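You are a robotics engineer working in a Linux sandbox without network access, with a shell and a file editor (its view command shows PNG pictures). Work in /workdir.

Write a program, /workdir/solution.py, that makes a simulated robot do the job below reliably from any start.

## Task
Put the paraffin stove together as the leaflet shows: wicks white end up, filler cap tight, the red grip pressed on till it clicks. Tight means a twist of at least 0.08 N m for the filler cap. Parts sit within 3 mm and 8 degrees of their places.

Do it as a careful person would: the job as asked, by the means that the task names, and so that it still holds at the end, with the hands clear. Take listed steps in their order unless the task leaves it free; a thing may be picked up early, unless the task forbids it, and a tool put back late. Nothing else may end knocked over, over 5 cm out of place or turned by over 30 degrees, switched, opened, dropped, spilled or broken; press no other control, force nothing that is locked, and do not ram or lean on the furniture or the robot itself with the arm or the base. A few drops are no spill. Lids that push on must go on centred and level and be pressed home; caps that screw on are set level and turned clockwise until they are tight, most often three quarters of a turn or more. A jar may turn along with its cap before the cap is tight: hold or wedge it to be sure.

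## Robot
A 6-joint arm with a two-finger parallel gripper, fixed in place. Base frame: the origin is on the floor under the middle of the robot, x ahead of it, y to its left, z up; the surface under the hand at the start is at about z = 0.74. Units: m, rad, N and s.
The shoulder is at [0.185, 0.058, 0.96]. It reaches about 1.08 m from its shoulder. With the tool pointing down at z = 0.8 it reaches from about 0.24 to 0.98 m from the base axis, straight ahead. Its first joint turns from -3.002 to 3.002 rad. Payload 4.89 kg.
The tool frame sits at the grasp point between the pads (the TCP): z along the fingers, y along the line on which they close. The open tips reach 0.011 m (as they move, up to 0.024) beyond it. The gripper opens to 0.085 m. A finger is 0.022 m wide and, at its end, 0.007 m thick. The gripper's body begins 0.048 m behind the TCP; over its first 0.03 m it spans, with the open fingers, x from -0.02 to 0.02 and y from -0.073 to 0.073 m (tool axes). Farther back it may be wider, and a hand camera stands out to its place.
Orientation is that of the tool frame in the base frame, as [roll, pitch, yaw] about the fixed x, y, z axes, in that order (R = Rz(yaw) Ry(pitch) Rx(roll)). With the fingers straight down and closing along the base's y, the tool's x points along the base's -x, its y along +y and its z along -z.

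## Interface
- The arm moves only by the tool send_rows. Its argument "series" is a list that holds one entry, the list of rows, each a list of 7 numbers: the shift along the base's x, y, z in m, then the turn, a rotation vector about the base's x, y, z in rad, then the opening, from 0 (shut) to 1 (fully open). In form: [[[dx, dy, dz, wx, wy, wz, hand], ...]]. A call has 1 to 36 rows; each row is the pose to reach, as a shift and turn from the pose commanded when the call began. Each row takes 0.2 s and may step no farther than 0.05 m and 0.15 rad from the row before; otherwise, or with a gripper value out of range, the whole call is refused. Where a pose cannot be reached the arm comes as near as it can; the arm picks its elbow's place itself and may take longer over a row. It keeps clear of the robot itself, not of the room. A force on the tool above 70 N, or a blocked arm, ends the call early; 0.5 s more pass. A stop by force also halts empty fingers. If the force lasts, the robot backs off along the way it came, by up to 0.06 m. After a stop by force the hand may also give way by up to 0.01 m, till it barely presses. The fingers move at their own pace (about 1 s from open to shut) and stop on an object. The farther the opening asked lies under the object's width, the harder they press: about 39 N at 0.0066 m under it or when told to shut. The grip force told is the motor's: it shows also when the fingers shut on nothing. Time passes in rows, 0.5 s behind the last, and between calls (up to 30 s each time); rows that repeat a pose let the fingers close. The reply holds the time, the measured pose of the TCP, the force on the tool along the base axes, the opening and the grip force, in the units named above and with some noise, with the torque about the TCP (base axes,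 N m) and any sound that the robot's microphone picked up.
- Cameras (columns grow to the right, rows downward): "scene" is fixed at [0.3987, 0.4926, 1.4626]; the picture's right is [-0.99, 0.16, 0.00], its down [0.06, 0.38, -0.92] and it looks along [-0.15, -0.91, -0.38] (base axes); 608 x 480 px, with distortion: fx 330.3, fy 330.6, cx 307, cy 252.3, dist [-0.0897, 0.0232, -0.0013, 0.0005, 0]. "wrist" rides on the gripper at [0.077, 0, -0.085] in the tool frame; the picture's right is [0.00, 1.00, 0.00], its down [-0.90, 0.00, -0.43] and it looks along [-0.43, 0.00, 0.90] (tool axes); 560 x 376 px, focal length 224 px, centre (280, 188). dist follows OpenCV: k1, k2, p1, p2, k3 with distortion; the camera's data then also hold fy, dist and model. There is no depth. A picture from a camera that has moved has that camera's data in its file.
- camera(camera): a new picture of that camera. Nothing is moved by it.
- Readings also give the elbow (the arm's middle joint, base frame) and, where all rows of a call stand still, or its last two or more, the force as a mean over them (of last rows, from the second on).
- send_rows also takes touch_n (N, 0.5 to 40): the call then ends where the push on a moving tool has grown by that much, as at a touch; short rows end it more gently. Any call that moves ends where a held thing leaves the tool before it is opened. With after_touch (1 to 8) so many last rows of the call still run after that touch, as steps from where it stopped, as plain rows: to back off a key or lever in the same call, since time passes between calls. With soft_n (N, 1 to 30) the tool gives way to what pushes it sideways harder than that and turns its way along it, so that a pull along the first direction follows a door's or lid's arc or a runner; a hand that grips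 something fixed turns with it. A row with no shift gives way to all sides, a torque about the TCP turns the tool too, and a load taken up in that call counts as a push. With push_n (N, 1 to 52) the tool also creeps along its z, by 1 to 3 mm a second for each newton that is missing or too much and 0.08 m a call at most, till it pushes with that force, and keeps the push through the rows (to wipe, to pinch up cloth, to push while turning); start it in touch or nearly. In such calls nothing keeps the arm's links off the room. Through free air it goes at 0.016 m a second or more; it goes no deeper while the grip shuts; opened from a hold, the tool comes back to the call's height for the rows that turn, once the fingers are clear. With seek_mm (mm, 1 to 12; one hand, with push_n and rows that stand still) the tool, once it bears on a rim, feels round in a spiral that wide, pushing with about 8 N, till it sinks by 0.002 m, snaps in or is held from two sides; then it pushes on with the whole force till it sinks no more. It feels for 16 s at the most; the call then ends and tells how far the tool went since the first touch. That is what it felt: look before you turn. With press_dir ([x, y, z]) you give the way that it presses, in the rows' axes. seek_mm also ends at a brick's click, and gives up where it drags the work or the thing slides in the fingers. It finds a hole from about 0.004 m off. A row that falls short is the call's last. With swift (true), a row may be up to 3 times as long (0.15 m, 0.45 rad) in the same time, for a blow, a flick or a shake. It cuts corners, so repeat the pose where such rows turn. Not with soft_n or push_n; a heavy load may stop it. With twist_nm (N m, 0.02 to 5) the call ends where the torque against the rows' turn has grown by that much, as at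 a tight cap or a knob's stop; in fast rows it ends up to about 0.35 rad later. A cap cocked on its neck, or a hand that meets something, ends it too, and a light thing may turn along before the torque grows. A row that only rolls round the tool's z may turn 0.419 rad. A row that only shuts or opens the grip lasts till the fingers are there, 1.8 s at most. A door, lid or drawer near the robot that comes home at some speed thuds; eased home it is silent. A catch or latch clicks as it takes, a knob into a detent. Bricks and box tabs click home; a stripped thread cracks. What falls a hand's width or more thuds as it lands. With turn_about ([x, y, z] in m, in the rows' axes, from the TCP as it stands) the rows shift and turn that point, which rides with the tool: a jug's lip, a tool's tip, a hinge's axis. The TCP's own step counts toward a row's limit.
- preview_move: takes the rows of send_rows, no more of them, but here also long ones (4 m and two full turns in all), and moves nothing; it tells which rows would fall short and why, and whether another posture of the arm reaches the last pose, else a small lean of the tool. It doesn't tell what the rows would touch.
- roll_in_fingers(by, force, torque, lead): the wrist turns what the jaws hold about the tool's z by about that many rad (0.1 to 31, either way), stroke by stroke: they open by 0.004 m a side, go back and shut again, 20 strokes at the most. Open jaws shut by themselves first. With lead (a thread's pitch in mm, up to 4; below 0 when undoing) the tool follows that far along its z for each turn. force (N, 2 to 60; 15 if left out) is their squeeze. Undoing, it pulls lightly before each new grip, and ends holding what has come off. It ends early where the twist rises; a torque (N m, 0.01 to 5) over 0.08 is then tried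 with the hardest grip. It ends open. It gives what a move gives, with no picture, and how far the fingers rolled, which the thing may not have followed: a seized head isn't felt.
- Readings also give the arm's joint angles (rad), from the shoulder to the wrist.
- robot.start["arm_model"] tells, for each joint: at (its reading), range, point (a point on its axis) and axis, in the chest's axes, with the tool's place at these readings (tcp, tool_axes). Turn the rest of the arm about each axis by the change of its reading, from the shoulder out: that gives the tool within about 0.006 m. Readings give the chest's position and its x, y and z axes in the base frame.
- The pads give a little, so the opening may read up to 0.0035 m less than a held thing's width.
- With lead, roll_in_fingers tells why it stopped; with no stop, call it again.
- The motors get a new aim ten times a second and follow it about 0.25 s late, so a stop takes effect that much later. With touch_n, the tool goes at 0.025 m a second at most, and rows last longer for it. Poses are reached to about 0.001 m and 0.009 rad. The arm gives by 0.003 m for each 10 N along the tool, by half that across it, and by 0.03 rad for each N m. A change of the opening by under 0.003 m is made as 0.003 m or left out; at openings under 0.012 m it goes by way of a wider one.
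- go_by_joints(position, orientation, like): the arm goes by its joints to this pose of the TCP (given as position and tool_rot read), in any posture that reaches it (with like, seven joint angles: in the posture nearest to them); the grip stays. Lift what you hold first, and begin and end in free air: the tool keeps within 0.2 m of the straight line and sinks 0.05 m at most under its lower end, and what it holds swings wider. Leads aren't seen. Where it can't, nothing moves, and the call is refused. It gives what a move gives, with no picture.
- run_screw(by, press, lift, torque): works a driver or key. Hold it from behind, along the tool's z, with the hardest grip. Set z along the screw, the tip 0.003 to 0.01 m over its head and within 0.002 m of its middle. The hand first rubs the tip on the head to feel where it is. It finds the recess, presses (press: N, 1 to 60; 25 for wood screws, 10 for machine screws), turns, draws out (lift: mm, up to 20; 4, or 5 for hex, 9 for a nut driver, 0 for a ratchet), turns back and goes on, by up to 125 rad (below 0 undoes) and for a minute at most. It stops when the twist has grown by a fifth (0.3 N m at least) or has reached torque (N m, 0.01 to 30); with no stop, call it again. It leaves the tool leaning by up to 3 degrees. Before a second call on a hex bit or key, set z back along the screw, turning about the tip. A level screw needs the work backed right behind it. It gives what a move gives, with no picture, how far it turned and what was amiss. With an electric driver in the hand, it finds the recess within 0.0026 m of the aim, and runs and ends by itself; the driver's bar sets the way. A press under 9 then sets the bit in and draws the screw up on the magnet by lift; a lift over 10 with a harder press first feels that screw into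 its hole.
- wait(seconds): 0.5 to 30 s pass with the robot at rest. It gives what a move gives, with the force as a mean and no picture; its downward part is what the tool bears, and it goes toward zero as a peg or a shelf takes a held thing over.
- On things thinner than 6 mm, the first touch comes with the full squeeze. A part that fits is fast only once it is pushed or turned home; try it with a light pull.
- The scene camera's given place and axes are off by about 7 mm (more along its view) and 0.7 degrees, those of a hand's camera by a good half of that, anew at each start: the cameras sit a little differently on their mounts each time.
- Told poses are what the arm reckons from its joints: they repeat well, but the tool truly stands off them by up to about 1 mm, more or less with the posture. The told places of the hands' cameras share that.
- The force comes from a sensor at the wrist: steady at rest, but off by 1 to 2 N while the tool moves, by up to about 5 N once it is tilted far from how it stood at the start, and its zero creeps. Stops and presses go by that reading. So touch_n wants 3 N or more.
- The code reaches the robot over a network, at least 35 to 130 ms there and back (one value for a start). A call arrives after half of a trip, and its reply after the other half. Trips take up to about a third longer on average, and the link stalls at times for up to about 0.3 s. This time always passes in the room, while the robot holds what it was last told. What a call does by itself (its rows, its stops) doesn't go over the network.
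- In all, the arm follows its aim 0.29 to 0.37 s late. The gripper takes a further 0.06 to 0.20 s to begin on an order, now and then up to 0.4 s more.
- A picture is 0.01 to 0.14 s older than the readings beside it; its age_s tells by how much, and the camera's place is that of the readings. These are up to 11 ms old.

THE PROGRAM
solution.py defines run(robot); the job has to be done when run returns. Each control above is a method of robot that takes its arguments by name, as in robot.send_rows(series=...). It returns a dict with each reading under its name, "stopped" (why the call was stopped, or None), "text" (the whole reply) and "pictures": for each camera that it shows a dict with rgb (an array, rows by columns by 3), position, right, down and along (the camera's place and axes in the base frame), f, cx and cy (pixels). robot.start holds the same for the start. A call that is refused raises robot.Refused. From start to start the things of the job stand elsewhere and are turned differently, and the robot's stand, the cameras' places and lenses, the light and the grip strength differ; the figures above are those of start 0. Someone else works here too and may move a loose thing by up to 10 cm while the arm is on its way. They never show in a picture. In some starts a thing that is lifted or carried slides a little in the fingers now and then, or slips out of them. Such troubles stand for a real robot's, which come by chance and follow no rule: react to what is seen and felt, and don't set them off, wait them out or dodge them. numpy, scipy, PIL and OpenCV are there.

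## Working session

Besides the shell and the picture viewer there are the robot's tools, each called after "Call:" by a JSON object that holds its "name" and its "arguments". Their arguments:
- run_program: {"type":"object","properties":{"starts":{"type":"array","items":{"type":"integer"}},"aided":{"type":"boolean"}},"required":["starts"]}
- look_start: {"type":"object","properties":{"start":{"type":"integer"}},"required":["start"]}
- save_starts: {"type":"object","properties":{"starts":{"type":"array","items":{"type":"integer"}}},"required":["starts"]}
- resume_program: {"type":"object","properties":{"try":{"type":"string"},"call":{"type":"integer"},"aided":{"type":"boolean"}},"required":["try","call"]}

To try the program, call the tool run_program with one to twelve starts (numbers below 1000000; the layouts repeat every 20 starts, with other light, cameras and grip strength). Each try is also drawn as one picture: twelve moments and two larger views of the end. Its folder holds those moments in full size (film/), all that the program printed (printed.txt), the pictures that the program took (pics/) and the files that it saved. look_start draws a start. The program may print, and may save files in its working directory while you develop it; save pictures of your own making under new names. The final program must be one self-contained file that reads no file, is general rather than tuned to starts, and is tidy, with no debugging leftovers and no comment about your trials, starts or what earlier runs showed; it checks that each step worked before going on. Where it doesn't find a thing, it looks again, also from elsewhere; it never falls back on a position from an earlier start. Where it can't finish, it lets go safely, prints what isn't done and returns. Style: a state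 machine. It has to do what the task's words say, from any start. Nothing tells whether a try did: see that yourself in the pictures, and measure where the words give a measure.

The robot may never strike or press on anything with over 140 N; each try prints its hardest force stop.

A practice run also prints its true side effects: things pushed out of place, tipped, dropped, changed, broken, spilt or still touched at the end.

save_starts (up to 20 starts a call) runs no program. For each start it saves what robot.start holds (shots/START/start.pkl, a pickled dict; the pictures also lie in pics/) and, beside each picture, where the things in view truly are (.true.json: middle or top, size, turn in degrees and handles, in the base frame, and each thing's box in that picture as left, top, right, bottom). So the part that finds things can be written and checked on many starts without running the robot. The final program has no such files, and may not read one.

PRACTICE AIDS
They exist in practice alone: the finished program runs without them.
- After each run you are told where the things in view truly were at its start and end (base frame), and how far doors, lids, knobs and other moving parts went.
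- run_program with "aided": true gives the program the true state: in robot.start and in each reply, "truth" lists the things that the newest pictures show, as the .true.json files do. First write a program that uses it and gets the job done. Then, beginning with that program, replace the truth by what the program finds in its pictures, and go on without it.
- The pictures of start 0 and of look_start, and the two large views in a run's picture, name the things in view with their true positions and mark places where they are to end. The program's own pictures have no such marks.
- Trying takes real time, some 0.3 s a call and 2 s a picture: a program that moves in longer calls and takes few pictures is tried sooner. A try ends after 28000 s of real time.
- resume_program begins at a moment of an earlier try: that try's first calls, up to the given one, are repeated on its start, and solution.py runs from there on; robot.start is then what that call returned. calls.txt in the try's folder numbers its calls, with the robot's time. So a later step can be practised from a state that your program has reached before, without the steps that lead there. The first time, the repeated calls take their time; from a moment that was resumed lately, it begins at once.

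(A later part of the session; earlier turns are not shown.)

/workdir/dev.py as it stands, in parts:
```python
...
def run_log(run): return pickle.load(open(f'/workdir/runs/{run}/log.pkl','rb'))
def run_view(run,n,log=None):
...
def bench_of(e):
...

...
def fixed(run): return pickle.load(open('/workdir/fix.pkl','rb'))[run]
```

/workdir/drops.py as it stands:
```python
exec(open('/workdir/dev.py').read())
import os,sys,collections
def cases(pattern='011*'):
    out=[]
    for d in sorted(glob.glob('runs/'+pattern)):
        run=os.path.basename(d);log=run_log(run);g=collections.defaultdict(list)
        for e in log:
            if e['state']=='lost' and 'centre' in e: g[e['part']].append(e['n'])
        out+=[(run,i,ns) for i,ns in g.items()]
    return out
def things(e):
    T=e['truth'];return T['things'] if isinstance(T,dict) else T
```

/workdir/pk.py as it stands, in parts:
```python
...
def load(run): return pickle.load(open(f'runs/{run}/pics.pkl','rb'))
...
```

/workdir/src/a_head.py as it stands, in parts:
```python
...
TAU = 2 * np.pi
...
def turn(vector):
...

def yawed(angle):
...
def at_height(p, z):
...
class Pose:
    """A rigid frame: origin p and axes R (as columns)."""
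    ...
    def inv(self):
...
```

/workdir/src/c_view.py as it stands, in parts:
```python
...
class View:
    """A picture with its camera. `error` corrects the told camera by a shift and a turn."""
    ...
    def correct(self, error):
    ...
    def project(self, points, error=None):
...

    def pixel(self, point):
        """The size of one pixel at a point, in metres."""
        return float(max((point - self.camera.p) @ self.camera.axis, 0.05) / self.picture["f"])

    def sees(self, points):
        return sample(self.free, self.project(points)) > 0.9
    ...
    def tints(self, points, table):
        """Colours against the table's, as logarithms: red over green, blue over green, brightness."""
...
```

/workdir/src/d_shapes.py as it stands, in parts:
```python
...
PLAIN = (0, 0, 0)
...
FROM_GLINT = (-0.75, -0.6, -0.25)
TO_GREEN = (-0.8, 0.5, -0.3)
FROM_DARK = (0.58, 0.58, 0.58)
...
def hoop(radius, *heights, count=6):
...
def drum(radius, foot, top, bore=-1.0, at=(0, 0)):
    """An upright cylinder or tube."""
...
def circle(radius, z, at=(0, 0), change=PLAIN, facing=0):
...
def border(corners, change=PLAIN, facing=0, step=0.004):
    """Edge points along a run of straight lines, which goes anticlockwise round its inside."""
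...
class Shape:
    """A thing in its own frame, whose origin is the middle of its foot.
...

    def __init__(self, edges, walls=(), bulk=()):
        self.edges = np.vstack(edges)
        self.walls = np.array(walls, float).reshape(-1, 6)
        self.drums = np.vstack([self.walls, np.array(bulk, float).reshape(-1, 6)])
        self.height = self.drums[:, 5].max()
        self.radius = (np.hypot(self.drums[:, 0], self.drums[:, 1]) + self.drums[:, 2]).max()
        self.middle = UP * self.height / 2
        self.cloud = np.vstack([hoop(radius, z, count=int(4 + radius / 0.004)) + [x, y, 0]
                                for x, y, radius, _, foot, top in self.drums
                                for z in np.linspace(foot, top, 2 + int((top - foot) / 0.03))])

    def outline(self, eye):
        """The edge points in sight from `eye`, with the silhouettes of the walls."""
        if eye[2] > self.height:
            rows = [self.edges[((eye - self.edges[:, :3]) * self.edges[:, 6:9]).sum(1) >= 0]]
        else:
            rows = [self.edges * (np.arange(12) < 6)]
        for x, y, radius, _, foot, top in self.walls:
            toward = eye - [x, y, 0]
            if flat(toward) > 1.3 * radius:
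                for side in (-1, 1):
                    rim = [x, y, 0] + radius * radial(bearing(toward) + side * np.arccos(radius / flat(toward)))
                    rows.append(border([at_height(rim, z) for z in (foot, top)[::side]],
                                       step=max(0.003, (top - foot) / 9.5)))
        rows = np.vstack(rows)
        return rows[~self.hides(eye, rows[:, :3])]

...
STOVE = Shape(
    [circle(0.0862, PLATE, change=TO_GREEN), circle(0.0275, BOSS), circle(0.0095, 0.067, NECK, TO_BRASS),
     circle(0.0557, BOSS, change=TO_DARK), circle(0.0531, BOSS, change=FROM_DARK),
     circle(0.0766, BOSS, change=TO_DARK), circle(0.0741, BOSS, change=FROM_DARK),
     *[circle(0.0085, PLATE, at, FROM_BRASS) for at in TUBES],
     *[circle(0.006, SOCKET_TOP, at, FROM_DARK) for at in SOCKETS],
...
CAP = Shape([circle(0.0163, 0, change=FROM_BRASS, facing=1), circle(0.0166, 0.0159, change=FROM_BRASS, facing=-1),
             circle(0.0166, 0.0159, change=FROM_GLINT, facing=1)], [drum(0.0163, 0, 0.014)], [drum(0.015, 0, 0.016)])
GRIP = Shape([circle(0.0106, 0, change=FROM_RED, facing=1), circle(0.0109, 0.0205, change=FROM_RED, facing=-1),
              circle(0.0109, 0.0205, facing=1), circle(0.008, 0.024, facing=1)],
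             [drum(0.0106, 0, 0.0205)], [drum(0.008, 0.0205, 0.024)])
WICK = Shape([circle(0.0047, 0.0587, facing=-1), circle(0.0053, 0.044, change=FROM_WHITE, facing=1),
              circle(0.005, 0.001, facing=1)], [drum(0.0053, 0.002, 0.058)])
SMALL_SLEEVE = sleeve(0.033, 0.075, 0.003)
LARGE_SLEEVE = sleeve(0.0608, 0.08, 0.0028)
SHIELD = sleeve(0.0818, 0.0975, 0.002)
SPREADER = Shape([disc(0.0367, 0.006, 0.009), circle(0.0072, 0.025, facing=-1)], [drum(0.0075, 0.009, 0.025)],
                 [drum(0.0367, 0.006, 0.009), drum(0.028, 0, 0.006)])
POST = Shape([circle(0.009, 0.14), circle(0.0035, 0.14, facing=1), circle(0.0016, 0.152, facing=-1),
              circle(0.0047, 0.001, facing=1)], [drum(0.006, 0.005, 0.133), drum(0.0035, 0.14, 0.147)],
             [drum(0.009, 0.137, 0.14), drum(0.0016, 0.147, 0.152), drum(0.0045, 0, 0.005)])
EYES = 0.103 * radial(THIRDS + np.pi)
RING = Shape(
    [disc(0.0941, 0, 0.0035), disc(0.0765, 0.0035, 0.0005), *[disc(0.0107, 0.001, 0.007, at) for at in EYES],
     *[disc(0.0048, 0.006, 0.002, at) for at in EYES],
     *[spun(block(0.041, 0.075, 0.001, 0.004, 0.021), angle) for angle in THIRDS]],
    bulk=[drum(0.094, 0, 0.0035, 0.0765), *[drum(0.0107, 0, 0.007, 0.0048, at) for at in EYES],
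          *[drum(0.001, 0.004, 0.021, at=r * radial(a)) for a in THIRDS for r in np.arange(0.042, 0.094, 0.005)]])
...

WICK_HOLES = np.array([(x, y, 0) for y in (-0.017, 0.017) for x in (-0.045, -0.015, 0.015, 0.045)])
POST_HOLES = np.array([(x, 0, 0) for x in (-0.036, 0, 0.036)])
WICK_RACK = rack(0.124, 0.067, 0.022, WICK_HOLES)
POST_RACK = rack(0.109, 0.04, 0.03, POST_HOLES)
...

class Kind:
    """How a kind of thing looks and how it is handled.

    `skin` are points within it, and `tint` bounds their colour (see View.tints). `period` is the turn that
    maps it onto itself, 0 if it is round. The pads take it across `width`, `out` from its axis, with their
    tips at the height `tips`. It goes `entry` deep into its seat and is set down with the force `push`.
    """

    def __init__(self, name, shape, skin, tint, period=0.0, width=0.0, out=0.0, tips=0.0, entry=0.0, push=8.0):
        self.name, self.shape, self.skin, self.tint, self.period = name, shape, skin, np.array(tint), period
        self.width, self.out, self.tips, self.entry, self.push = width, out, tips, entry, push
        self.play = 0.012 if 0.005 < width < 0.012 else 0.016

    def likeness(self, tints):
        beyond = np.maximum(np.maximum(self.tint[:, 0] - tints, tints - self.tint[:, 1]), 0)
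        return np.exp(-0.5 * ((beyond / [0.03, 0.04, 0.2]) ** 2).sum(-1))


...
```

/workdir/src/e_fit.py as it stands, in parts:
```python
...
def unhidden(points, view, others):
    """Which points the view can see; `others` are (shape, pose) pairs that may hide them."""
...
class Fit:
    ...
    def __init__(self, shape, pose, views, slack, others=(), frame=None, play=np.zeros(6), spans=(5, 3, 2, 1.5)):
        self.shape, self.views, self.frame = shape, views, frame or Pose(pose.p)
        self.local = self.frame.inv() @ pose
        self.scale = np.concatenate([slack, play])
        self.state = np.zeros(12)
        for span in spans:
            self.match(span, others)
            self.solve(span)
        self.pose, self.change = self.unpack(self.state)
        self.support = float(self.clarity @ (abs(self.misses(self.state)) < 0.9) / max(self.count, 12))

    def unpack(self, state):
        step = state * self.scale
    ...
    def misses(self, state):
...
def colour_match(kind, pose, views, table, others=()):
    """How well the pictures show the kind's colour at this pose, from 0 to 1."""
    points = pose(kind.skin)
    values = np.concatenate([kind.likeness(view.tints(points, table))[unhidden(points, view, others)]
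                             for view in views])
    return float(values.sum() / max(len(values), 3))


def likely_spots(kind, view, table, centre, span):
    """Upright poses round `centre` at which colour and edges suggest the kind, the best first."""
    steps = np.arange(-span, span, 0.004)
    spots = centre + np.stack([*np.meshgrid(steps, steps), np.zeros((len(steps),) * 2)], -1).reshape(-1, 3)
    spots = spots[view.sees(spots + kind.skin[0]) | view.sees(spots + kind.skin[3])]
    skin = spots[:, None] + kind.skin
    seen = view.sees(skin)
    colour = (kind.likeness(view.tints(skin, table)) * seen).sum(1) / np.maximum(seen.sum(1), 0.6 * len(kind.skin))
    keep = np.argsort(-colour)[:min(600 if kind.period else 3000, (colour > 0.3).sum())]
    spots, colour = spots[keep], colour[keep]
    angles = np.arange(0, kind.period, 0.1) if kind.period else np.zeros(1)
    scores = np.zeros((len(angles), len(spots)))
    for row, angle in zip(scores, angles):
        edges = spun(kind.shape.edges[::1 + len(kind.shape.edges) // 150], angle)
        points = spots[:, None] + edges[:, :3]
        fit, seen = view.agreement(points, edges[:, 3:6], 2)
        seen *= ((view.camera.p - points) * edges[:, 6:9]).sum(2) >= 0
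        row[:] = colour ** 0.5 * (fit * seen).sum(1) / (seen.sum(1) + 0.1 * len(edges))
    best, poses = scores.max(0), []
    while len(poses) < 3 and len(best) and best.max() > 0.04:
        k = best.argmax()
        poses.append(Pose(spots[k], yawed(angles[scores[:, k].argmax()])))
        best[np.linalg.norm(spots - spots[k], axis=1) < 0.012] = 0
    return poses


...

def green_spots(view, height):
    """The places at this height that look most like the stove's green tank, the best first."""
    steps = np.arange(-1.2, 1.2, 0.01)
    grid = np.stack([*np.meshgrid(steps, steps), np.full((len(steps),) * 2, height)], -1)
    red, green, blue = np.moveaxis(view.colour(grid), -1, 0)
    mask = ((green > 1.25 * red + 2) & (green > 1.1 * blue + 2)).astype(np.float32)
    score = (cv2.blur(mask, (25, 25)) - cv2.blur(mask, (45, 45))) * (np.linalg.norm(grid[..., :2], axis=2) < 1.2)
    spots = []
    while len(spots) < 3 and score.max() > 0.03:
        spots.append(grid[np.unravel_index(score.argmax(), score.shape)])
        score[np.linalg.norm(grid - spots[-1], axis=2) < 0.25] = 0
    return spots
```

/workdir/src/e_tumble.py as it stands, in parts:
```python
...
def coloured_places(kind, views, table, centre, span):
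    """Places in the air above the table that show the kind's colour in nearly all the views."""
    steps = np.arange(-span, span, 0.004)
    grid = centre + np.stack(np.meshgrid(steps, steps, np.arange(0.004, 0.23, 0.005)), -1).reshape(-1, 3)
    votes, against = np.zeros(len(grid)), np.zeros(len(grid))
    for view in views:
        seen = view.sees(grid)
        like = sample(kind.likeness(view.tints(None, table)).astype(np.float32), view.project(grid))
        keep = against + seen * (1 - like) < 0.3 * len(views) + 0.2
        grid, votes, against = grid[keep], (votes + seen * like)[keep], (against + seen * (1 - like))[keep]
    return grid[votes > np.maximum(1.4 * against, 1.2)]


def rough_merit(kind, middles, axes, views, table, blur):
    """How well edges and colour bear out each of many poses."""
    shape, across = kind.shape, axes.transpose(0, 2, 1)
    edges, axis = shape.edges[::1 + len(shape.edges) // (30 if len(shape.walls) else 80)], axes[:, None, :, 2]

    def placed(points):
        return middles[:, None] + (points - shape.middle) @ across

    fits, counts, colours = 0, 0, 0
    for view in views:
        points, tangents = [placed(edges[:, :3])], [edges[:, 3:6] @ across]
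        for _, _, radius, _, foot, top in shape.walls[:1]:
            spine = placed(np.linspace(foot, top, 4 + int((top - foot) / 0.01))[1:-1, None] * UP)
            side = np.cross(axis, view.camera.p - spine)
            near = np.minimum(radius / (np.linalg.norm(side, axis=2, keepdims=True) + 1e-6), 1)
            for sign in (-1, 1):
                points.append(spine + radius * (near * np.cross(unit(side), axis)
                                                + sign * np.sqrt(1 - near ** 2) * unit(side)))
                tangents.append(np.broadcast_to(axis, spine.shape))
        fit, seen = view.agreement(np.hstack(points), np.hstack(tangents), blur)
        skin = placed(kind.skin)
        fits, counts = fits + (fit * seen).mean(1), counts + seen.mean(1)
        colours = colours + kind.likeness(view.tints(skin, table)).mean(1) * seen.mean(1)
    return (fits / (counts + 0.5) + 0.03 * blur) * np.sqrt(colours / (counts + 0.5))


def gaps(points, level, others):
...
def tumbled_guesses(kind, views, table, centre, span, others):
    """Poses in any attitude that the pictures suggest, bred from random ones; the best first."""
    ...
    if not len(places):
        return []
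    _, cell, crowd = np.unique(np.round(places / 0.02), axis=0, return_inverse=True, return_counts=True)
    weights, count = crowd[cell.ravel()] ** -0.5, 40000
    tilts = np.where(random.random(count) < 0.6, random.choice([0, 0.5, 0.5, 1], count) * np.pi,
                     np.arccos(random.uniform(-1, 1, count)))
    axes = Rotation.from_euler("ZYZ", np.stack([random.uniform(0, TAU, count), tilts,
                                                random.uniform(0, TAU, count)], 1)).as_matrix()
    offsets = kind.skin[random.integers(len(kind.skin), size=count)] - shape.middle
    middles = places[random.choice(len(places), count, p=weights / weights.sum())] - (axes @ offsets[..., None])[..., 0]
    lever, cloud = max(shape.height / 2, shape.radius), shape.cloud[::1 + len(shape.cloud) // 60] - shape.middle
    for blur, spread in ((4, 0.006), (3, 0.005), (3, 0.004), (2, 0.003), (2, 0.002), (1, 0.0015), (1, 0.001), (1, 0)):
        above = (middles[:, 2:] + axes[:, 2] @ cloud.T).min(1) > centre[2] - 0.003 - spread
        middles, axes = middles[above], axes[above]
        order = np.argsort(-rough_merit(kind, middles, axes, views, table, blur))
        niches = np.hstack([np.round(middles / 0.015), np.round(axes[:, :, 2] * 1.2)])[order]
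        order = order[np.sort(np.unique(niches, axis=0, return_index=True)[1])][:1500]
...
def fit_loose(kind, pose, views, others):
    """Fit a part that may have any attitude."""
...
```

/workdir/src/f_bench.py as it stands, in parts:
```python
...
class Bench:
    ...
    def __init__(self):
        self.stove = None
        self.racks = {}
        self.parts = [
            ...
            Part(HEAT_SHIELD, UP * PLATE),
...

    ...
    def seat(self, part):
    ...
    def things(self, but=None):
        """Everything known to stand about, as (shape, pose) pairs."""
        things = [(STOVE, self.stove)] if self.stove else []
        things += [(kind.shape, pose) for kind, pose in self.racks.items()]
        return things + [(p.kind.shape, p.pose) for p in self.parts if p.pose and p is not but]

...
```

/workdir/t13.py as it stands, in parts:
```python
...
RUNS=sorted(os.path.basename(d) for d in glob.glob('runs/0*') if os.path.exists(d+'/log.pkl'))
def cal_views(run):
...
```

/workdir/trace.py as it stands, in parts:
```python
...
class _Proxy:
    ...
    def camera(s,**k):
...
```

```bash
cd /workdir && python3 - <<'EOF'
p='src/d_shapes.py';s=open(p).read()
a=s.index('class Kind:')
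s=s[:a]+'''class Coat:
    """Points within a thing, and the bounds of the colour that they show (see View.tints)."""

    def __init__(self, points, red, blue, bright):
        self.points, self.bounds = points, np.array([red, blue, bright])

    def likeness(self, tints):
        beyond = np.maximum(np.maximum(self.bounds[:, 0] - tints, tints - self.bounds[:, 1]), 0)
        return np.exp(-0.5 * ((beyond / [0.03, 0.04, 0.2]) ** 2).sum(-1))


class Kind:
    """How a kind of thing looks and how it is handled.

    `period` is the turn that maps it onto itself, 0 if it is round. As a rule the pads take it across
    `width`, `out` from its axis, with their tips at the height `tips`; `holds` are all the pairs of height
    and width at which they can. It goes `entry` deep into its seat and is set down with the force `push`.
    """

    def __init__(self, name, shape, *coats, period=0.0, width=0.0, out=0.0, tips=0.0, holds=(), entry=0.0,
                 push=8.0):
        self.name, self.shape, self.coats, self.coat, self.period = name, shape, coats, coats[0], period
        self.width, self.out, self.tips, self.entry, self.push = width, out, tips, entry, push
        self.holds = [hold if isinstance(hold, tuple) else (hold, width) for hold in holds]
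        self.tube = len(shape.walls) == 1 and shape.walls[0, 3] > 0
        self.rod = shape.height > 4 * shape.radius


WOOD = (0.2, 0.45), (-0.6, -0.25), (-0.7, 0.4)
GREY = (0.055, 0.2), (-0.17, -0.02), (-1.5, -0.1)
PAPER = Coat(None, (0.1, 0.25), (-0.25, -0.09), (-0.25, 0.7))
TANK = Kind("stove", STOVE, Coat(hoop(0.113, 0.035, 0.035), (-0.9, -0.15), (-0.7, -0.15), (-1.6, 0.2)), period=TAU)
WICK_STAND = Kind("wick rack", WICK_RACK, Coat(hoop(0.026, 0.018, 0.012), *WOOD), period=np.pi)
POST_STAND = Kind("post rack", POST_RACK, Coat(hoop(0.016, 0.025, 0.012), *WOOD), period=np.pi)
FILLER_CAP = Kind("filler cap", CAP, Coat(hoop(0.009, 0.012), (0.1, 0.6), (-1.8, -0.42), (-1.5, 0.6)),
                  width=0.0335, tips=0.004, holds=[0.008], entry=0.011, push=6)
LEVER_GRIP = Kind("red grip", GRIP, Coat(hoop(0.005, 0.014), (0.55, 2.0), (-0.4, 0.1), (-2.2, 0.2)),
                  width=0.0218, tips=0.006, holds=[0.012], entry=0.014, push=14)
STOVE_WICK = Kind("wick", WICK, Coat(hoop(0.002, 0.053), (0.07, 0.22), (-0.25, -0.05), (-0.45, 0.7)),
                  Coat(hoop(0.002, 0.01, 0.023, 0.036, count=2), (0.17, 0.5), (-1.4, -0.4), (-1.4, 0.3)),
                  width=0.0105, tips=0.044, holds=[0.052, 0.046, 0.034, 0.022, 0.01], entry=0.035, push=12)
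SMALL = Kind("small sleeve", SMALL_SLEEVE, Coat(hoop(0.03, 0.03, 0.06), *GREY),
             width=0.066, tips=0.048, holds=[0.06], entry=0.006)
FLAME_SPREADER = Kind("flame spreader", SPREADER, Coat(hoop(0.026, 0.008, 0.008), *GREY),
                      width=0.015, tips=0.0115, holds=[0.02, (0.0075, 0.0734)], entry=0.006, push=6)
LARGE = Kind("large sleeve", LARGE_SLEEVE, Coat(hoop(0.058, 0.03, 0.06), *GREY),
             width=0.003, out=0.0594, tips=0.058, holds=[0.07], entry=0.006)
HEAT_SHIELD = Kind("heat shield", SHIELD, Coat(hoop(0.079, 0.03, 0.07), (-0.7, -0.12), (0.2, 0.7), (-1.8, 0.2)),
                   width=0.003, out=0.0808, tips=0.075, holds=[0.087], entry=0.006)
STOVE_POST = Kind("post", POST,
                  Coat(hoop(0.002, 0.045, 0.07, 0.095, 0.12, count=3), (0.05, 0.3), (-0.3, -0.01), (-1.0, 0.7)),
                  width=0.0175, tips=0.117, holds=[(z, 0.012) for z in (0.11, 0.09, 0.07, 0.05, 0.025)],
                  entry=0.021, push=10)
POT_RING = Kind("pot ring", RING, Coat(hoop(0.085, 0.002, 0.002), (0.04, 0.3), (-0.2, 0.02), (-2.5, -0.8)),
                period=TAU / 3, width=0.002, out=0.054, tips=0.004, holds=[0.013], entry=0.012)
'''
s=s.replace('''circle(0.0166, 0.0159, change=FROM_GLINT, facing=1)], [drum(0.0163, 0, 0.014)], [drum(0.015, 0, 0.016)])''','''circle(0.0166, 0.0159, change=FROM_GLINT, facing=1), circle(0.013, 0)],
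            [drum(0.0163, 0, 0.014)], [drum(0.015, 0, 0.016)])''')
s=s.replace('''circle(0.008, 0.024, facing=1)],''','''circle(0.008, 0.024, facing=1), circle(0.0033, 0)],''')
s=s.replace('''    def __init__(self, edges, walls=(), bulk=()):
        self.edges = np.vstack(edges)''','''    def __init__(self, edges, walls=(), bulk=(), flank=PLAIN):
        self.edges, self.flank = np.vstack(edges), flank''')
s=s.replace('''for z in (foot, top)[::side]],
''','''for z in (foot, top)[::side]], self.flank,
''')
s=s.replace('''drum(0.0016, 0.147, 0.152), drum(0.0045, 0, 0.005)])''','''drum(0.0016, 0.147, 0.152), drum(0.0045, 0, 0.005)], FROM_STEEL)''')
s=s.replace('''TO_GREEN =''','''FROM_STEEL = (-0.7, 0.55, 0.45)
TO_GREEN =''',1)
s=s.replace('''WICK_HOLES =''','''def board(width):
    """The leaflet: a board that stands on its long edge and faces along x."""
    return Shape([border([(0, -width / 2, 0), (0, width / 2, 0)])],
                 bulk=[drum(0.03, 0, 0.32, at=(-0.028, y)) for y in np.linspace(-1, 1, 12) * (width / 2 - 0.01)])


WICK_HOLES =''',1)
open(p,'w').write(s)

p='src/e_fit.py';s=open(p).read()
a=s.index('    points = pose(kind.skin)\n    values');b=s.index('def likely_spots')
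s=s[:a]+'''    match = 1.0
    for coat in kind.coats:
        points = pose(coat.points)
        values = np.concatenate([coat.likeness(view.tints(points, table))[unhidden(points, view, others)]
                                 for view in views])
        match *= values.sum() / max(len(values), 3) if coat is kind.coat else (values.sum() + 3) / (len(values) + 3)
    return float(match)


'''+s[b:]
s=s.replace('kind.skin','kind.coat.points').replace('kind.likeness','kind.coat.likeness')
s=s.replace('''    spots = spots[view.sees(spots + kind.coat.points[0]) | view.sees(spots + kind.coat.points[3])]
    skin = spots[:, None] + kind.coat.points
    seen = view.sees(skin)
    colour = (kind.coat.likeness(view.tints(skin, table)) * seen).sum(1) / np.maximum(seen.sum(1), 0.6 * len(kind.coat.points))
''','''    coat = kind.coat
    spots = spots[view.sees(spots + coat.points[0]) | view.sees(spots + coat.points[3])]
    skin = spots[:, None] + coat.points
    seen = view.sees(skin)
    colour = (coat.likeness(view.tints(skin, table)) * seen).sum(1) / np.maximum(seen.sum(1), 0.6 * len(coat.points))
''')
s=s.replace('''def green_spots(''','''def bare_table(points, views, table):
    """Which points of the table's plane some view shows to be bare."""
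    return np.any([view.sees(points) & (abs(view.tints(points, table)[..., :2]).max(-1) < 0.06) for view in views], 0)


def find_leaflet(stove, views, table):
    """The leaflet behind the stove as a (shape, pose) pair, from the line where its paper begins; or None."""
    grid = np.stack(np.meshgrid(np.arange(-0.36, -0.13, 0.004), np.arange(-0.5, 0.5, 0.004), 0), -1)[:, :, 0]
    points = stove(grid)
    paper = np.any([view.sees(points) & (PAPER.likeness(view.tints(points, table)) > 0.5) for view in views], 0)
    paper &= ~bare_table(points, views, table)
    paper = grid[cv2.morphologyEx(paper.astype(np.uint8), cv2.MORPH_OPEN, np.ones((5, 2))) > 0]
    if len(paper) < 100:
        return None
    bands = []
    for angle in np.arange(-0.35, 0.35, 0.025):
        turned = paper @ yawed(angle)
        front = np.percentile(turned[:, 0], 99.5)
        bands.append((turned[turned[:, 0] > front - 0.025, 1], front, angle))
    band, front, angle = max(bands, key=lambda found: len(found[0]))
    foot = Pose([front, (band.min() + band.max()) / 2, 0], turn([0, -0.33, 0]))
    return board(max(np.ptp(band), 0.42)), stove @ Pose([0, 0, 0], yawed(angle)) @ foot


def green_spots(''',1)
open(p,'w').write(s)

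p='src/c_view.py';s=open(p).read()
s=s.replace('''    def pixel(self, point):
        """The size of one pixel at a point, in metres."""
        return float(max((point - self.camera.p) @ self.camera.axis, 0.05) / self.picture["f"])

''','''    def without(self, things):
        """This view, blind along the outlines of these things, so that nothing else is fitted to them."""
        view = View(self.picture, self.error, self.tool, self.gap)
        for shape, pose in things:
            edges = shape.outline(pose.inv()(self.camera.p))
            edges = edges[self.sees(pose(edges[:, :3]))]
            strokes = [self.project(pose(edges[:, :3] + edges[:, 3:6] * s)) for s in (-0.004, 0.004)]
            cv2.polylines(view.free, np.round(np.stack(strokes, 1)).astype(np.int32), False, 0, 2)
        return view

''')
open(p,'w').write(s)
p='src/f_bench.py';s=open(p).read()
s=s.replace('''        self.stove = None
        self.racks''','''        self.stove = self.leaflet = None
        self.racks''').replace('''        things += [(kind.shape, pose) for kind, pose in self.racks.items()]
''','''        things += [(kind.shape, pose) for kind, pose in self.racks.items()] + [self.leaflet] * bool(self.leaflet)
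''')
open(p,'w').write(s)
EOF
cat > t31.py <<'EOF'
exec(open('/workdir/t13.py').read().split("if __name__")[0])
FIX=True
ims=[];LF={}
for run in RUNS:
    V,S0,e=cal_views(run)
    if run>'011':
        S=Pose(*e['stove'])
        for v in V: v.correct(e['error'])
    else: S=Pose(*fixed(run)[1])
    L=find_leaflet(S,V,e['table'])
    if L is None: print(run,None);continue
    q=S.inv()@L[1];w=np.ptp(L[0].edges[:,1]);LF[run]=(w,L[1].p,L[1].R);print(run[-2:],np.round(q.p[:2]*1000),'%.0f %.0f'%(np.degrees(q.yaw),1000*w),end=' | ')
    xs=np.arange(-.45,.1,.004);ys=np.arange(-.5,.5,.004)
    g=S(np.stack([*np.meshgrid(xs,ys,indexing='ij'),np.zeros((len(xs),len(ys)))],-1))
    acc=np.zeros(g.shape);n=np.zeros(g.shape[:2])
    for v in [V[0]]+V[-2:]:
        s=v.sees(g);acc+=v.colour(g)*s[...,None];n+=s
    im=(acc/np.maximum(n,1)[...,None])[...,::-1].astype(np.uint8).copy()
    for p in q(L[0].edges[::2,:3]): im[int((p[0]+.45)/.004),int(np.clip((p[1]+.5)/.004,0,249))]=(0,0,255)
    ims.append(im)
pickle.dump(LF,open('leaf.pkl','wb'))
cv2.imwrite('v/a.png',np.vstack([np.hstack(ims[i:i+6]) for i in range(0,30,6)]))
EOF
python3 t31.py
```

```text
t1 [-163.  -91.] 1 436 | 20 [-259.  -87.] -7 439 | 22 [-271. -108.] 1 420 | 23 [-216.  109.] 9 431 | 24 [-276. -128.] -1 429 | 25 [-260.  -26.] 6 446 | 26 [-207.   82.] 1 449 | 27 [-273.  -29.] -1 444 | 28 [-235.  -15.] -3 448 | 29 [-227.  125.] 3 416 | 30 [-250.  107.] 4 434 | 31 [-239.  -79.] 3 416 | 32 [-262.  -65.] -7 436 | 33 [-247.  -67.] 7 444 | 34 [-264.   18.] 4 446 | 35 [-187.  -57.] 3 440 | 36 [-250.  -36.] 6 434 | 37 [-260.    6.] 4 445 | 38 [-276.    2.] 0 448 | 40 [-261.  -92.] -7 438 | 41 [-163.  -91.] 1 436 | 42 [-271. -112.] 1 428 | 43 [-216.  108.] 9 432 | 44 [-276. -125.] -1 444 | 45 [-261.  -22.] 6 447 | 46 [-208.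   80.] 0 444 | 47 [-272.  -27.] -1 440 | 48 [-236.  -19.] -3 433 | 49 [-228.  127.] 3 417 | 50 [-250.  107.] 4 433 | 51 [-241.  -83.] 3 421 | 
```

View /workdir/v/a.png

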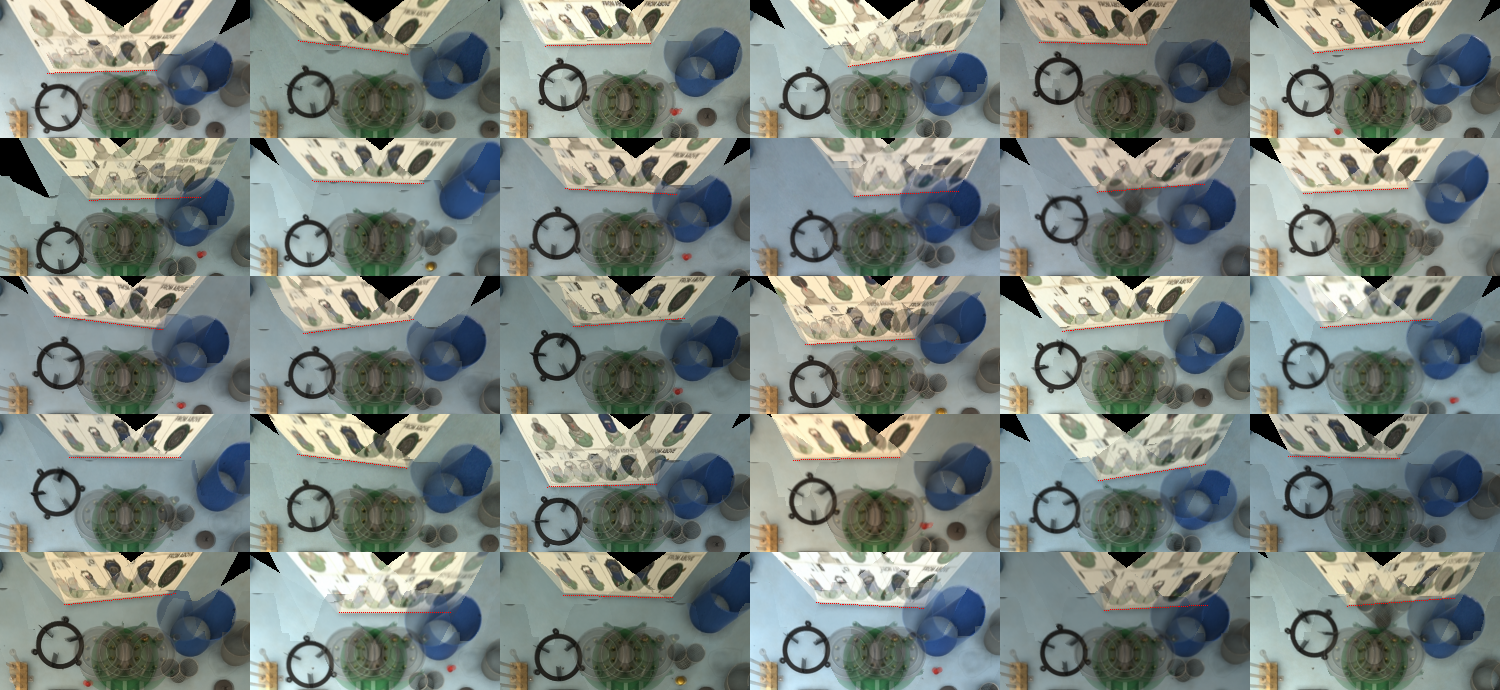

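```bash
cd /workdir && python3 - <<'EOF'
p='src/d_shapes.py';s=open(p).read()
a=s.index('def board(');b=s.index('WICK_HOLES =')
s=s[:a]+'''LEAFLET = Shape([border([(0, -0.22, 0), (0, 0.22, 0)])],
                bulk=[drum(r, 0, 0.32, at=(-r, y)) for r, count in ((0.03, 12), (0.1, 4))
                      for y in np.linspace(r - 0.23, 0.23 - r, count)])
'''+s[b:]
open(p,'w').write(s)
p='src/e_fit.py';s=open(p).read()
s=s.replace('''    """The leaflet behind the stove as a (shape, pose) pair, from the line where its paper begins; or None."""''','''    """The pose of the leaflet that leans behind the stove, from the line where its paper begins; or None."""''')
s=s.replace("return board(max(np.ptp(band), 0.42)), stove @","return stove @")
s=s.replace('''        self.support = float(self.clarity @ (abs(self.misses(self.state)) < 0.9) / max(self.count, 12))
''','''        self.support = float(self.clarity @ (abs(self.misses(self.state)) < 0.9) / max(self.count, 12))
        self.evidence = (self.support - 0.5) * self.count
''')
open(p,'w').write(s)
p='src/f_bench.py';s=open(p).read()
s=s.replace('''        things = [(STOVE, self.stove)] if self.stove else []
''','''        things = [(shape, pose) for shape, pose in ((STOVE, self.stove), (LEAFLET, self.leaflet)) if pose]
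''').replace(" + [self.leaflet] * bool(self.leaflet)","")
open(p,'w').write(s)
p='src/e_tumble.py';s=open(p).read()
s=s.replace("kind.likeness(view.tints(None, table))","kind.coat.likeness(view.tints(None, table))")
s=s.replace('''        skin = placed(kind.skin)
        fits, counts = fits + (fit * seen).mean(1), counts + seen.mean(1)
        colours = colours + kind.likeness(view.tints(skin, table)).mean(1) * seen.mean(1)
    return (fits / (counts + 0.5) + 0.03 * blur) * np.sqrt(colours / (counts + 0.5))
''','''        fits, counts = fits + (fit * seen).mean(1), counts + seen.mean(1)
        colours += seen.mean(1) * np.array([coat.likeness(view.tints(placed(coat.points), table)).mean(1)
                                            for coat in kind.coats])
    return (fits / (counts + 1) + 0.03 * blur) * (colours / (counts + 0.01)).prod(0)
''')
s=s.replace("kind.skin[random.integers(len(kind.skin), size=count)]","random.choice(kind.coat.points, count)")
s=s.replace("""    return (fits / (counts + 1)""","""    return (fits / (counts + 1)""")
s+='''

def search_fallen(kind, views, table, centre, span, others, hints=()):
    """Fits of the kind in any attitude within `span` of `centre`, the best first; `hints` are tried too."""
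    views, shape = [view.without(others) for view in views], kind.shape
    flip = Pose(2 * shape.middle, turn([np.pi, 0, 0]))
    fits = [fit_loose(kind, pose, views, others) for pose in tumbled_guesses(kind, views, table, centre, span, others)[:24]]
    fits.sort(key=lambda fit: -fit.evidence)
    fits += [fit_loose(kind, pose, views, others) for pose in [*hints, *(fit.pose @ flip for fit in fits[:3])]]
    for fit in fits:
        fit.colour = colour_match(kind, fit.pose, views, table, others)
    return sorted((fit for fit in fits if fit.colour > 0.35), key=lambda fit: -fit.evidence * fit.colour)
'''
open(p,'w').write(s)
EOF
cat > t25.py <<'EOF'
import os
os.environ['OMP_NUM_THREADS']=os.environ['OPENBLAS_NUM_THREADS']='1'
exec(open('/workdir/drops.py').read())
cv2.setNumThreads(1)
from multiprocessing import Pool
C=cases();TR=pickle.load(open('true.pkl','rb'));LF=pickle.load(open('leaf.pkl','rb'))
def true_of(kind,log,ns):
    w=kind.name.split()
    T={tuple(t['centre']):t for n in ns for t in things(log[n]) if w[-1] in t['name'] and (w[-1]!='sleeve' or w[0] in t['name'])}
    return list(T.values())
def do(k):
    run,i,ns=C[k];log=run_log(run);V=[run_view(run,n,log)[0] for n in ns];e=log[ns[0]];b=bench_of(e);part=b.parts[i];kind=part.kind
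    b.leaflet=Pose(*LF[run][1:])
    for j,c in enumerate(C[:k]):
        if c[0]==run and j in TR and j!=31: b.parts[c[1]].pose=Pose(*TR[j][:2])
    t=time.time();others=b.things(part);c=at_height(e['centre'],b.level)
    R=search_fallen(kind,V,e['table'],c,0.35,others,[Pose(*e['last']),b.seat(part)])
    T=true_of(kind,log,ns)
    s=f'{k} {kind.name[:7]} {time.time()-t:.0f}s '
    def d(p):
        if not T: return 999,-1
        m=p([-.01*0,0,kind.shape.height/2]);t=min(T,key=lambda t:np.linalg.norm(t['centre']-m));return 1000*np.linalg.norm(t['centre']-m),t['tilt']
    ok=False
    if R:
        f=R[0];dd,tt=d(f.pose);tl=np.degrees(f.pose.tilt)
        if kind.tube: tl,tt=min(tl,180-tl),min(tt,180-tt)
        ok=dd<(12.5 if kind.period else 3.5) and abs(tl-tt)<6
        s+='s%.2f c%.2f n%d t%.0f'%(f.support,f.colour,f.count,tl)+('' if ok else ' | d %.0f t%d XX'%(dd,tt))
        o=[g for g in R if np.linalg.norm(g.pose(kind.shape.middle)-f.pose(kind.shape.middle))>.02]
        if o and o[0].support>.55: s+=' (other s%.2f n%d)'%(o[0].support,o[0].count)
    return s,[(f.evidence,f.support,f.colour,f.count,0,f.pose.p,f.pose.R) for f in R]
if __name__=='__main__':
    sel=[k for k,c in enumerate(C) if len(sys.argv)<2 or c[1] in eval(sys.argv[1])]
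    if len(sys.argv)>2: sel=eval(sys.argv[2])
    sel.sort(key=lambda k:(min(C[k][1],2) if C[k][1]<10 else 14 if 14<=C[k][1]<17 else C[k][1]))
    out=pickle.load(open('found.pkl','rb')) if os.path.exists('found.pkl') else {}
    with Pool(os.cpu_count()) as P:
        for k,(s,R) in zip(sel,P.imap(do,sel)): print(s,flush=True,end=' ; ');out[k]=R
    pickle.dump(out,open('found.pkl','wb'))
EOF
timeout 575 python3 t25.py
```

```text
9 filler  6s s0.73 c1.00 n419 t162 | d 999 t-1 XX ; 27 filler  6s s0.73 c1.00 n419 t172 | d 999 t-1 XX ; 45 filler  6s s0.81 c1.00 n187 t4 | d 999 t-1 XX ; 53 filler  6s s0.68 c0.73 n423 t147 | d 5 t0 XX ; 63 filler  5s s0.74 c1.00 n391 t145 | d 999 t-1 XX ; 70 filler  6s s0.80 c1.00 n179 t2 | d 999 t-1 XX ; 80 filler  5s s0.69 c1.00 n264 t136 | d 999 t-1 XX ; 90 filler  6s s0.62 c1.00 n327 t121 | d 999 t-1 XX ; 99 filler  5s s0.88 c1.00 n342 t178 ; 0 red gri 6s s0.82 c1.00 n170 t1 | d 999 t-1 XX ; 10 red gri 5s s0.91 c1.00 n414 t91 | d 999 t-1 XX ; 28 red gri 6s s0.93 c1.00 n370 t176 | d 999 t-1 XX ; 36 red gri 1s  ; 54 red gri 5s s0.89 c0.93 n327 t90 ; 71 red gri 6s s0.98 c1.00 n389 t178 | d 999 t-1 XX ; 81 red gri 5s s0.76 c1.00 n421 t95 | d 999 t-1 XX ; 1 wick 6s s0.82 c0.66 n56 t1 ; 2 wick 6s s0.86 c0.72 n116 t0 ; 3 wick 6s s0.80 c0.96 n257 t88 ; 11 wick 6s s0.89 c1.00 n198 t90 (other s0.59 n223) ; 12 wick 6s s0.83 c0.52 n108 t1 ; 13 wick 6s s0.84 c0.76 n139 t1 (other s0.60 n210) ; 19 wick 6s s0.84 c0.87 n162 t90 ; 20 wick 6s s0.63 c1.00 n115 t137 | d 111 t0 XX (other s0.80 n64) ; 21 wick 6s s0.60 c1.00 n118 t127 | d 114 t0 XX ; 29 wick 6s s0.76 c0.99 n105 t130 | d 116 t0 XX (other s0.60 n133) ; 30 wick 6s s0.63 c0.98 n103 t131 | d 116 t0 XX ; 31 wick 6s s0.69 c0.85 n118 t120 | d 141 t0 XX ; 37 wick 6s s0.88 c0.99 n320 t89 (other s0.73 n120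) ; 38 wick 6s s0.90 c1.00 n325 t92 (other s0.87 n277) ; 39 wick 6s s0.86 c1.00 n211 t104 (other s0.87 n51) ; 46 wick 6s s0.91 c0.67 n116 t1 (other s0.63 n152) ; 47 wick 6s s0.94 c0.86 n249 t119 ; 48 wick 6s s0.71 c1.00 n134 t142 | d 79 t118 XX (other s1.00 n73) ; 55 wick 5s s0.79 c0.54 n108 t1 (other s0.60 n160) ; 56 wick 5s s0.77 c0.92 n152 t98 (other s0.64 n73) ; 57 wick 6s s0.70 c0.63 n183 t86 | d 4 t90 XX (other s0.66 n148) ; 64 wick 6s s0.87 c0.65 n91 t2 ; 65 wick 6s s0.91 c0.63 n110 t2 ; 66 wick 6s s0.71 c0.97 n170 t130 | d 114 t0 XX (other s0.91 n113) ; 72 wick 6s s0.68 c0.73 n116 t100 | d 6 t91 XX ; 73 wick 6s s0.76 c0.92 n115 t134 | d 119 t0 XX (other s0.93 n61) ; 74 wick 6s s0.87 c0.85 n251 t88 (other s0.74 n124) ; 82 wick 6s s0.79 c0.67 n228 t1 (other s0.69 n132) ; 83 wick 6s s0.74 c0.92 n90 t93 (other s0.60 n133) ; 84 wick 6s s0.72 c0.89 n97 t130 | d 144 t0 XX (other s0.77 n63) ; 91 wick 6s s0.30 c0.39 n86 t112 | d 107 t0 XX ; 92 wick 6s s0.77 c0.53 n111 t0 ; 93 wick 6s s0.88 c0.60 n106 t2 ; 100 wick 6s s0.81 c0.67 n269 t86 (other s0.72 n114) ; 101 wick 6s s0.79 c0.97 n119 t133 | d 146 t0 XX (other s0.72 n43) ; 102 wick 6s s0.71 c0.79 n191 t96 | d 6 t90 XX (other s0.71 n97) ; 4 small s 7s s0.89 c0.88 n793 t0 ; 14 small s 7s s0.93 c0.96 n374 t7 ; 22 small s 7s s0.81 c0.76 n393 t0 ; 40 small s 7s s0.88 c0.95 n720 t89 ; 58 small s 7s s0.84 c0.95 n673 t90 ; 75 small s 6s s0.85 c0.95 n509 t90 (other s0.71 n294) ; 85 small s 7s s0.80 c0.96 n523 t90 ; 94 small s 8s s0.85 c0.94 n724 t0 (other s0.71 n95) ; 5 flame s 5s s0.76 c1.00 n75 t166 | d 5 t0 XX (other s0.60 n158) ; 15 flame s 6s s0.97 c1.00 n441 t177 | d 11 t0 XX ; 23 flame s 6s s0.56 c0.82 n152 t118 | d 131 t37 XX ; 41 flame s 6s s0.63 c0.91 n377 t30 | d 1670 t151 XX ; 59 flame s 6s s0.88 c1.00 n382 t179 | d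 11 t0 XX ; 76 flame s 6s s0.96 c1.00 n437 t179 | d 12 t0 XX ; 86 flame s 6s s0.93 c1.00 n441 t178 | d 12 t0 XX ; 95 flame s 6s s0.95 c1.00 n441 t179 | d 12 t0 XX ; 6 large s 6s s0.95 c0.85 n296 t0 ; 16 large s 8s s0.91 c0.95 n727 t0 ; 24 large s 9s s0.80 c0.96 n1136 t0 ; 42 large s 9s s0.92 c0.98 n1130 t0 ; 60 large s 9s s0.85 c0.69 n1122 t0 ; 77 large s 7s s0.87 c0.98 n212 t11 ; 87 large s 7s s0.85 c0.89 n218 t3 ; 96 large s 9s s0.87 c0.87 n1109 t0 ; 7 heat sh 8s s0.76 c1.00 n1063 t0 ; 17 heat sh 8s s0.82 c0.95 n1001 t21 ; 25 heat sh 8s s0.77 c0.84 n704 t90 ; 43 heat sh 8s s0.83 c1.00 n1109 t0 ; 61 heat sh 8s s0.72 c0.96 n1065 t0 ; 78 heat sh 7s s0.81 c0.99 n1058 t0 ; 88 heat sh 7s s0.77 c0.91 n923 t23 ; 97 heat sh 7s s0.69 c0.63 n348 t2 ; 32 post 7s s0.47 c1.00 n140 t108 | d 199 t88 XX ; 33 post 7s s0.49 c0.97 n302 t93 ; 34 post 7s s0.66 c0.85 n248 t0 ; 49 post 7s s0.77 c0.95 n203 t90 (other s0.58 n151) ; 50 post 7s s0.53 c0.97 n350 t61 | d 16 t65 XX ; 51 post 6s s0.60 c0.97 n375 t89 | d 8 t89 XX (other s0.55 n204) ; 67 post 6s s0.57 c0.96 n336 t95 | d 10 t88 XX ; 68 post 6s s0.61 c1.00 n86 t141 | d 211 t88 XX ; 103 post 7s s0.56 c0.99 n352 t89 | d 26 t89 XX ; 104 post 7s s0.57 c1.00 n334 t96 | d 22 t89 XX (other s0.67 n130) ; 8 pot rin 9s s0.97 c0.94 n1496 t0 ; 18 pot rin 10s s0.93 c0.98 n1164 t37 ; 26 pot rin 10s s0.93 c0.97 n1480 t0 ; 35 pot rin 9s s0.94 c0.94 n1423 t0 ; 44 pot rin 10s s0.98 c0.98 n1460 t0 ; 52 pot rin 10s s0.51 c0.96 n1033 t118 | d 20 t62 XX ; 62 pot rin 10s s0.94 c0.89 n1499 t0 ; 69 pot rin 9s s0.31 c0.36 n333 t65 | d 206 t78 XX ; 79 pot rin 10s s0.97 c0.95 n1506 t0 ; 89 pot rin 8s s0.31 c0.54 n264 t6 | d 191 t30 XX ; 98 pot rin 10s s0.92 c0.91 n1536 t0 ; 105 pot rin 9s s0.62 c0.98 n1165 t23 ; 
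```

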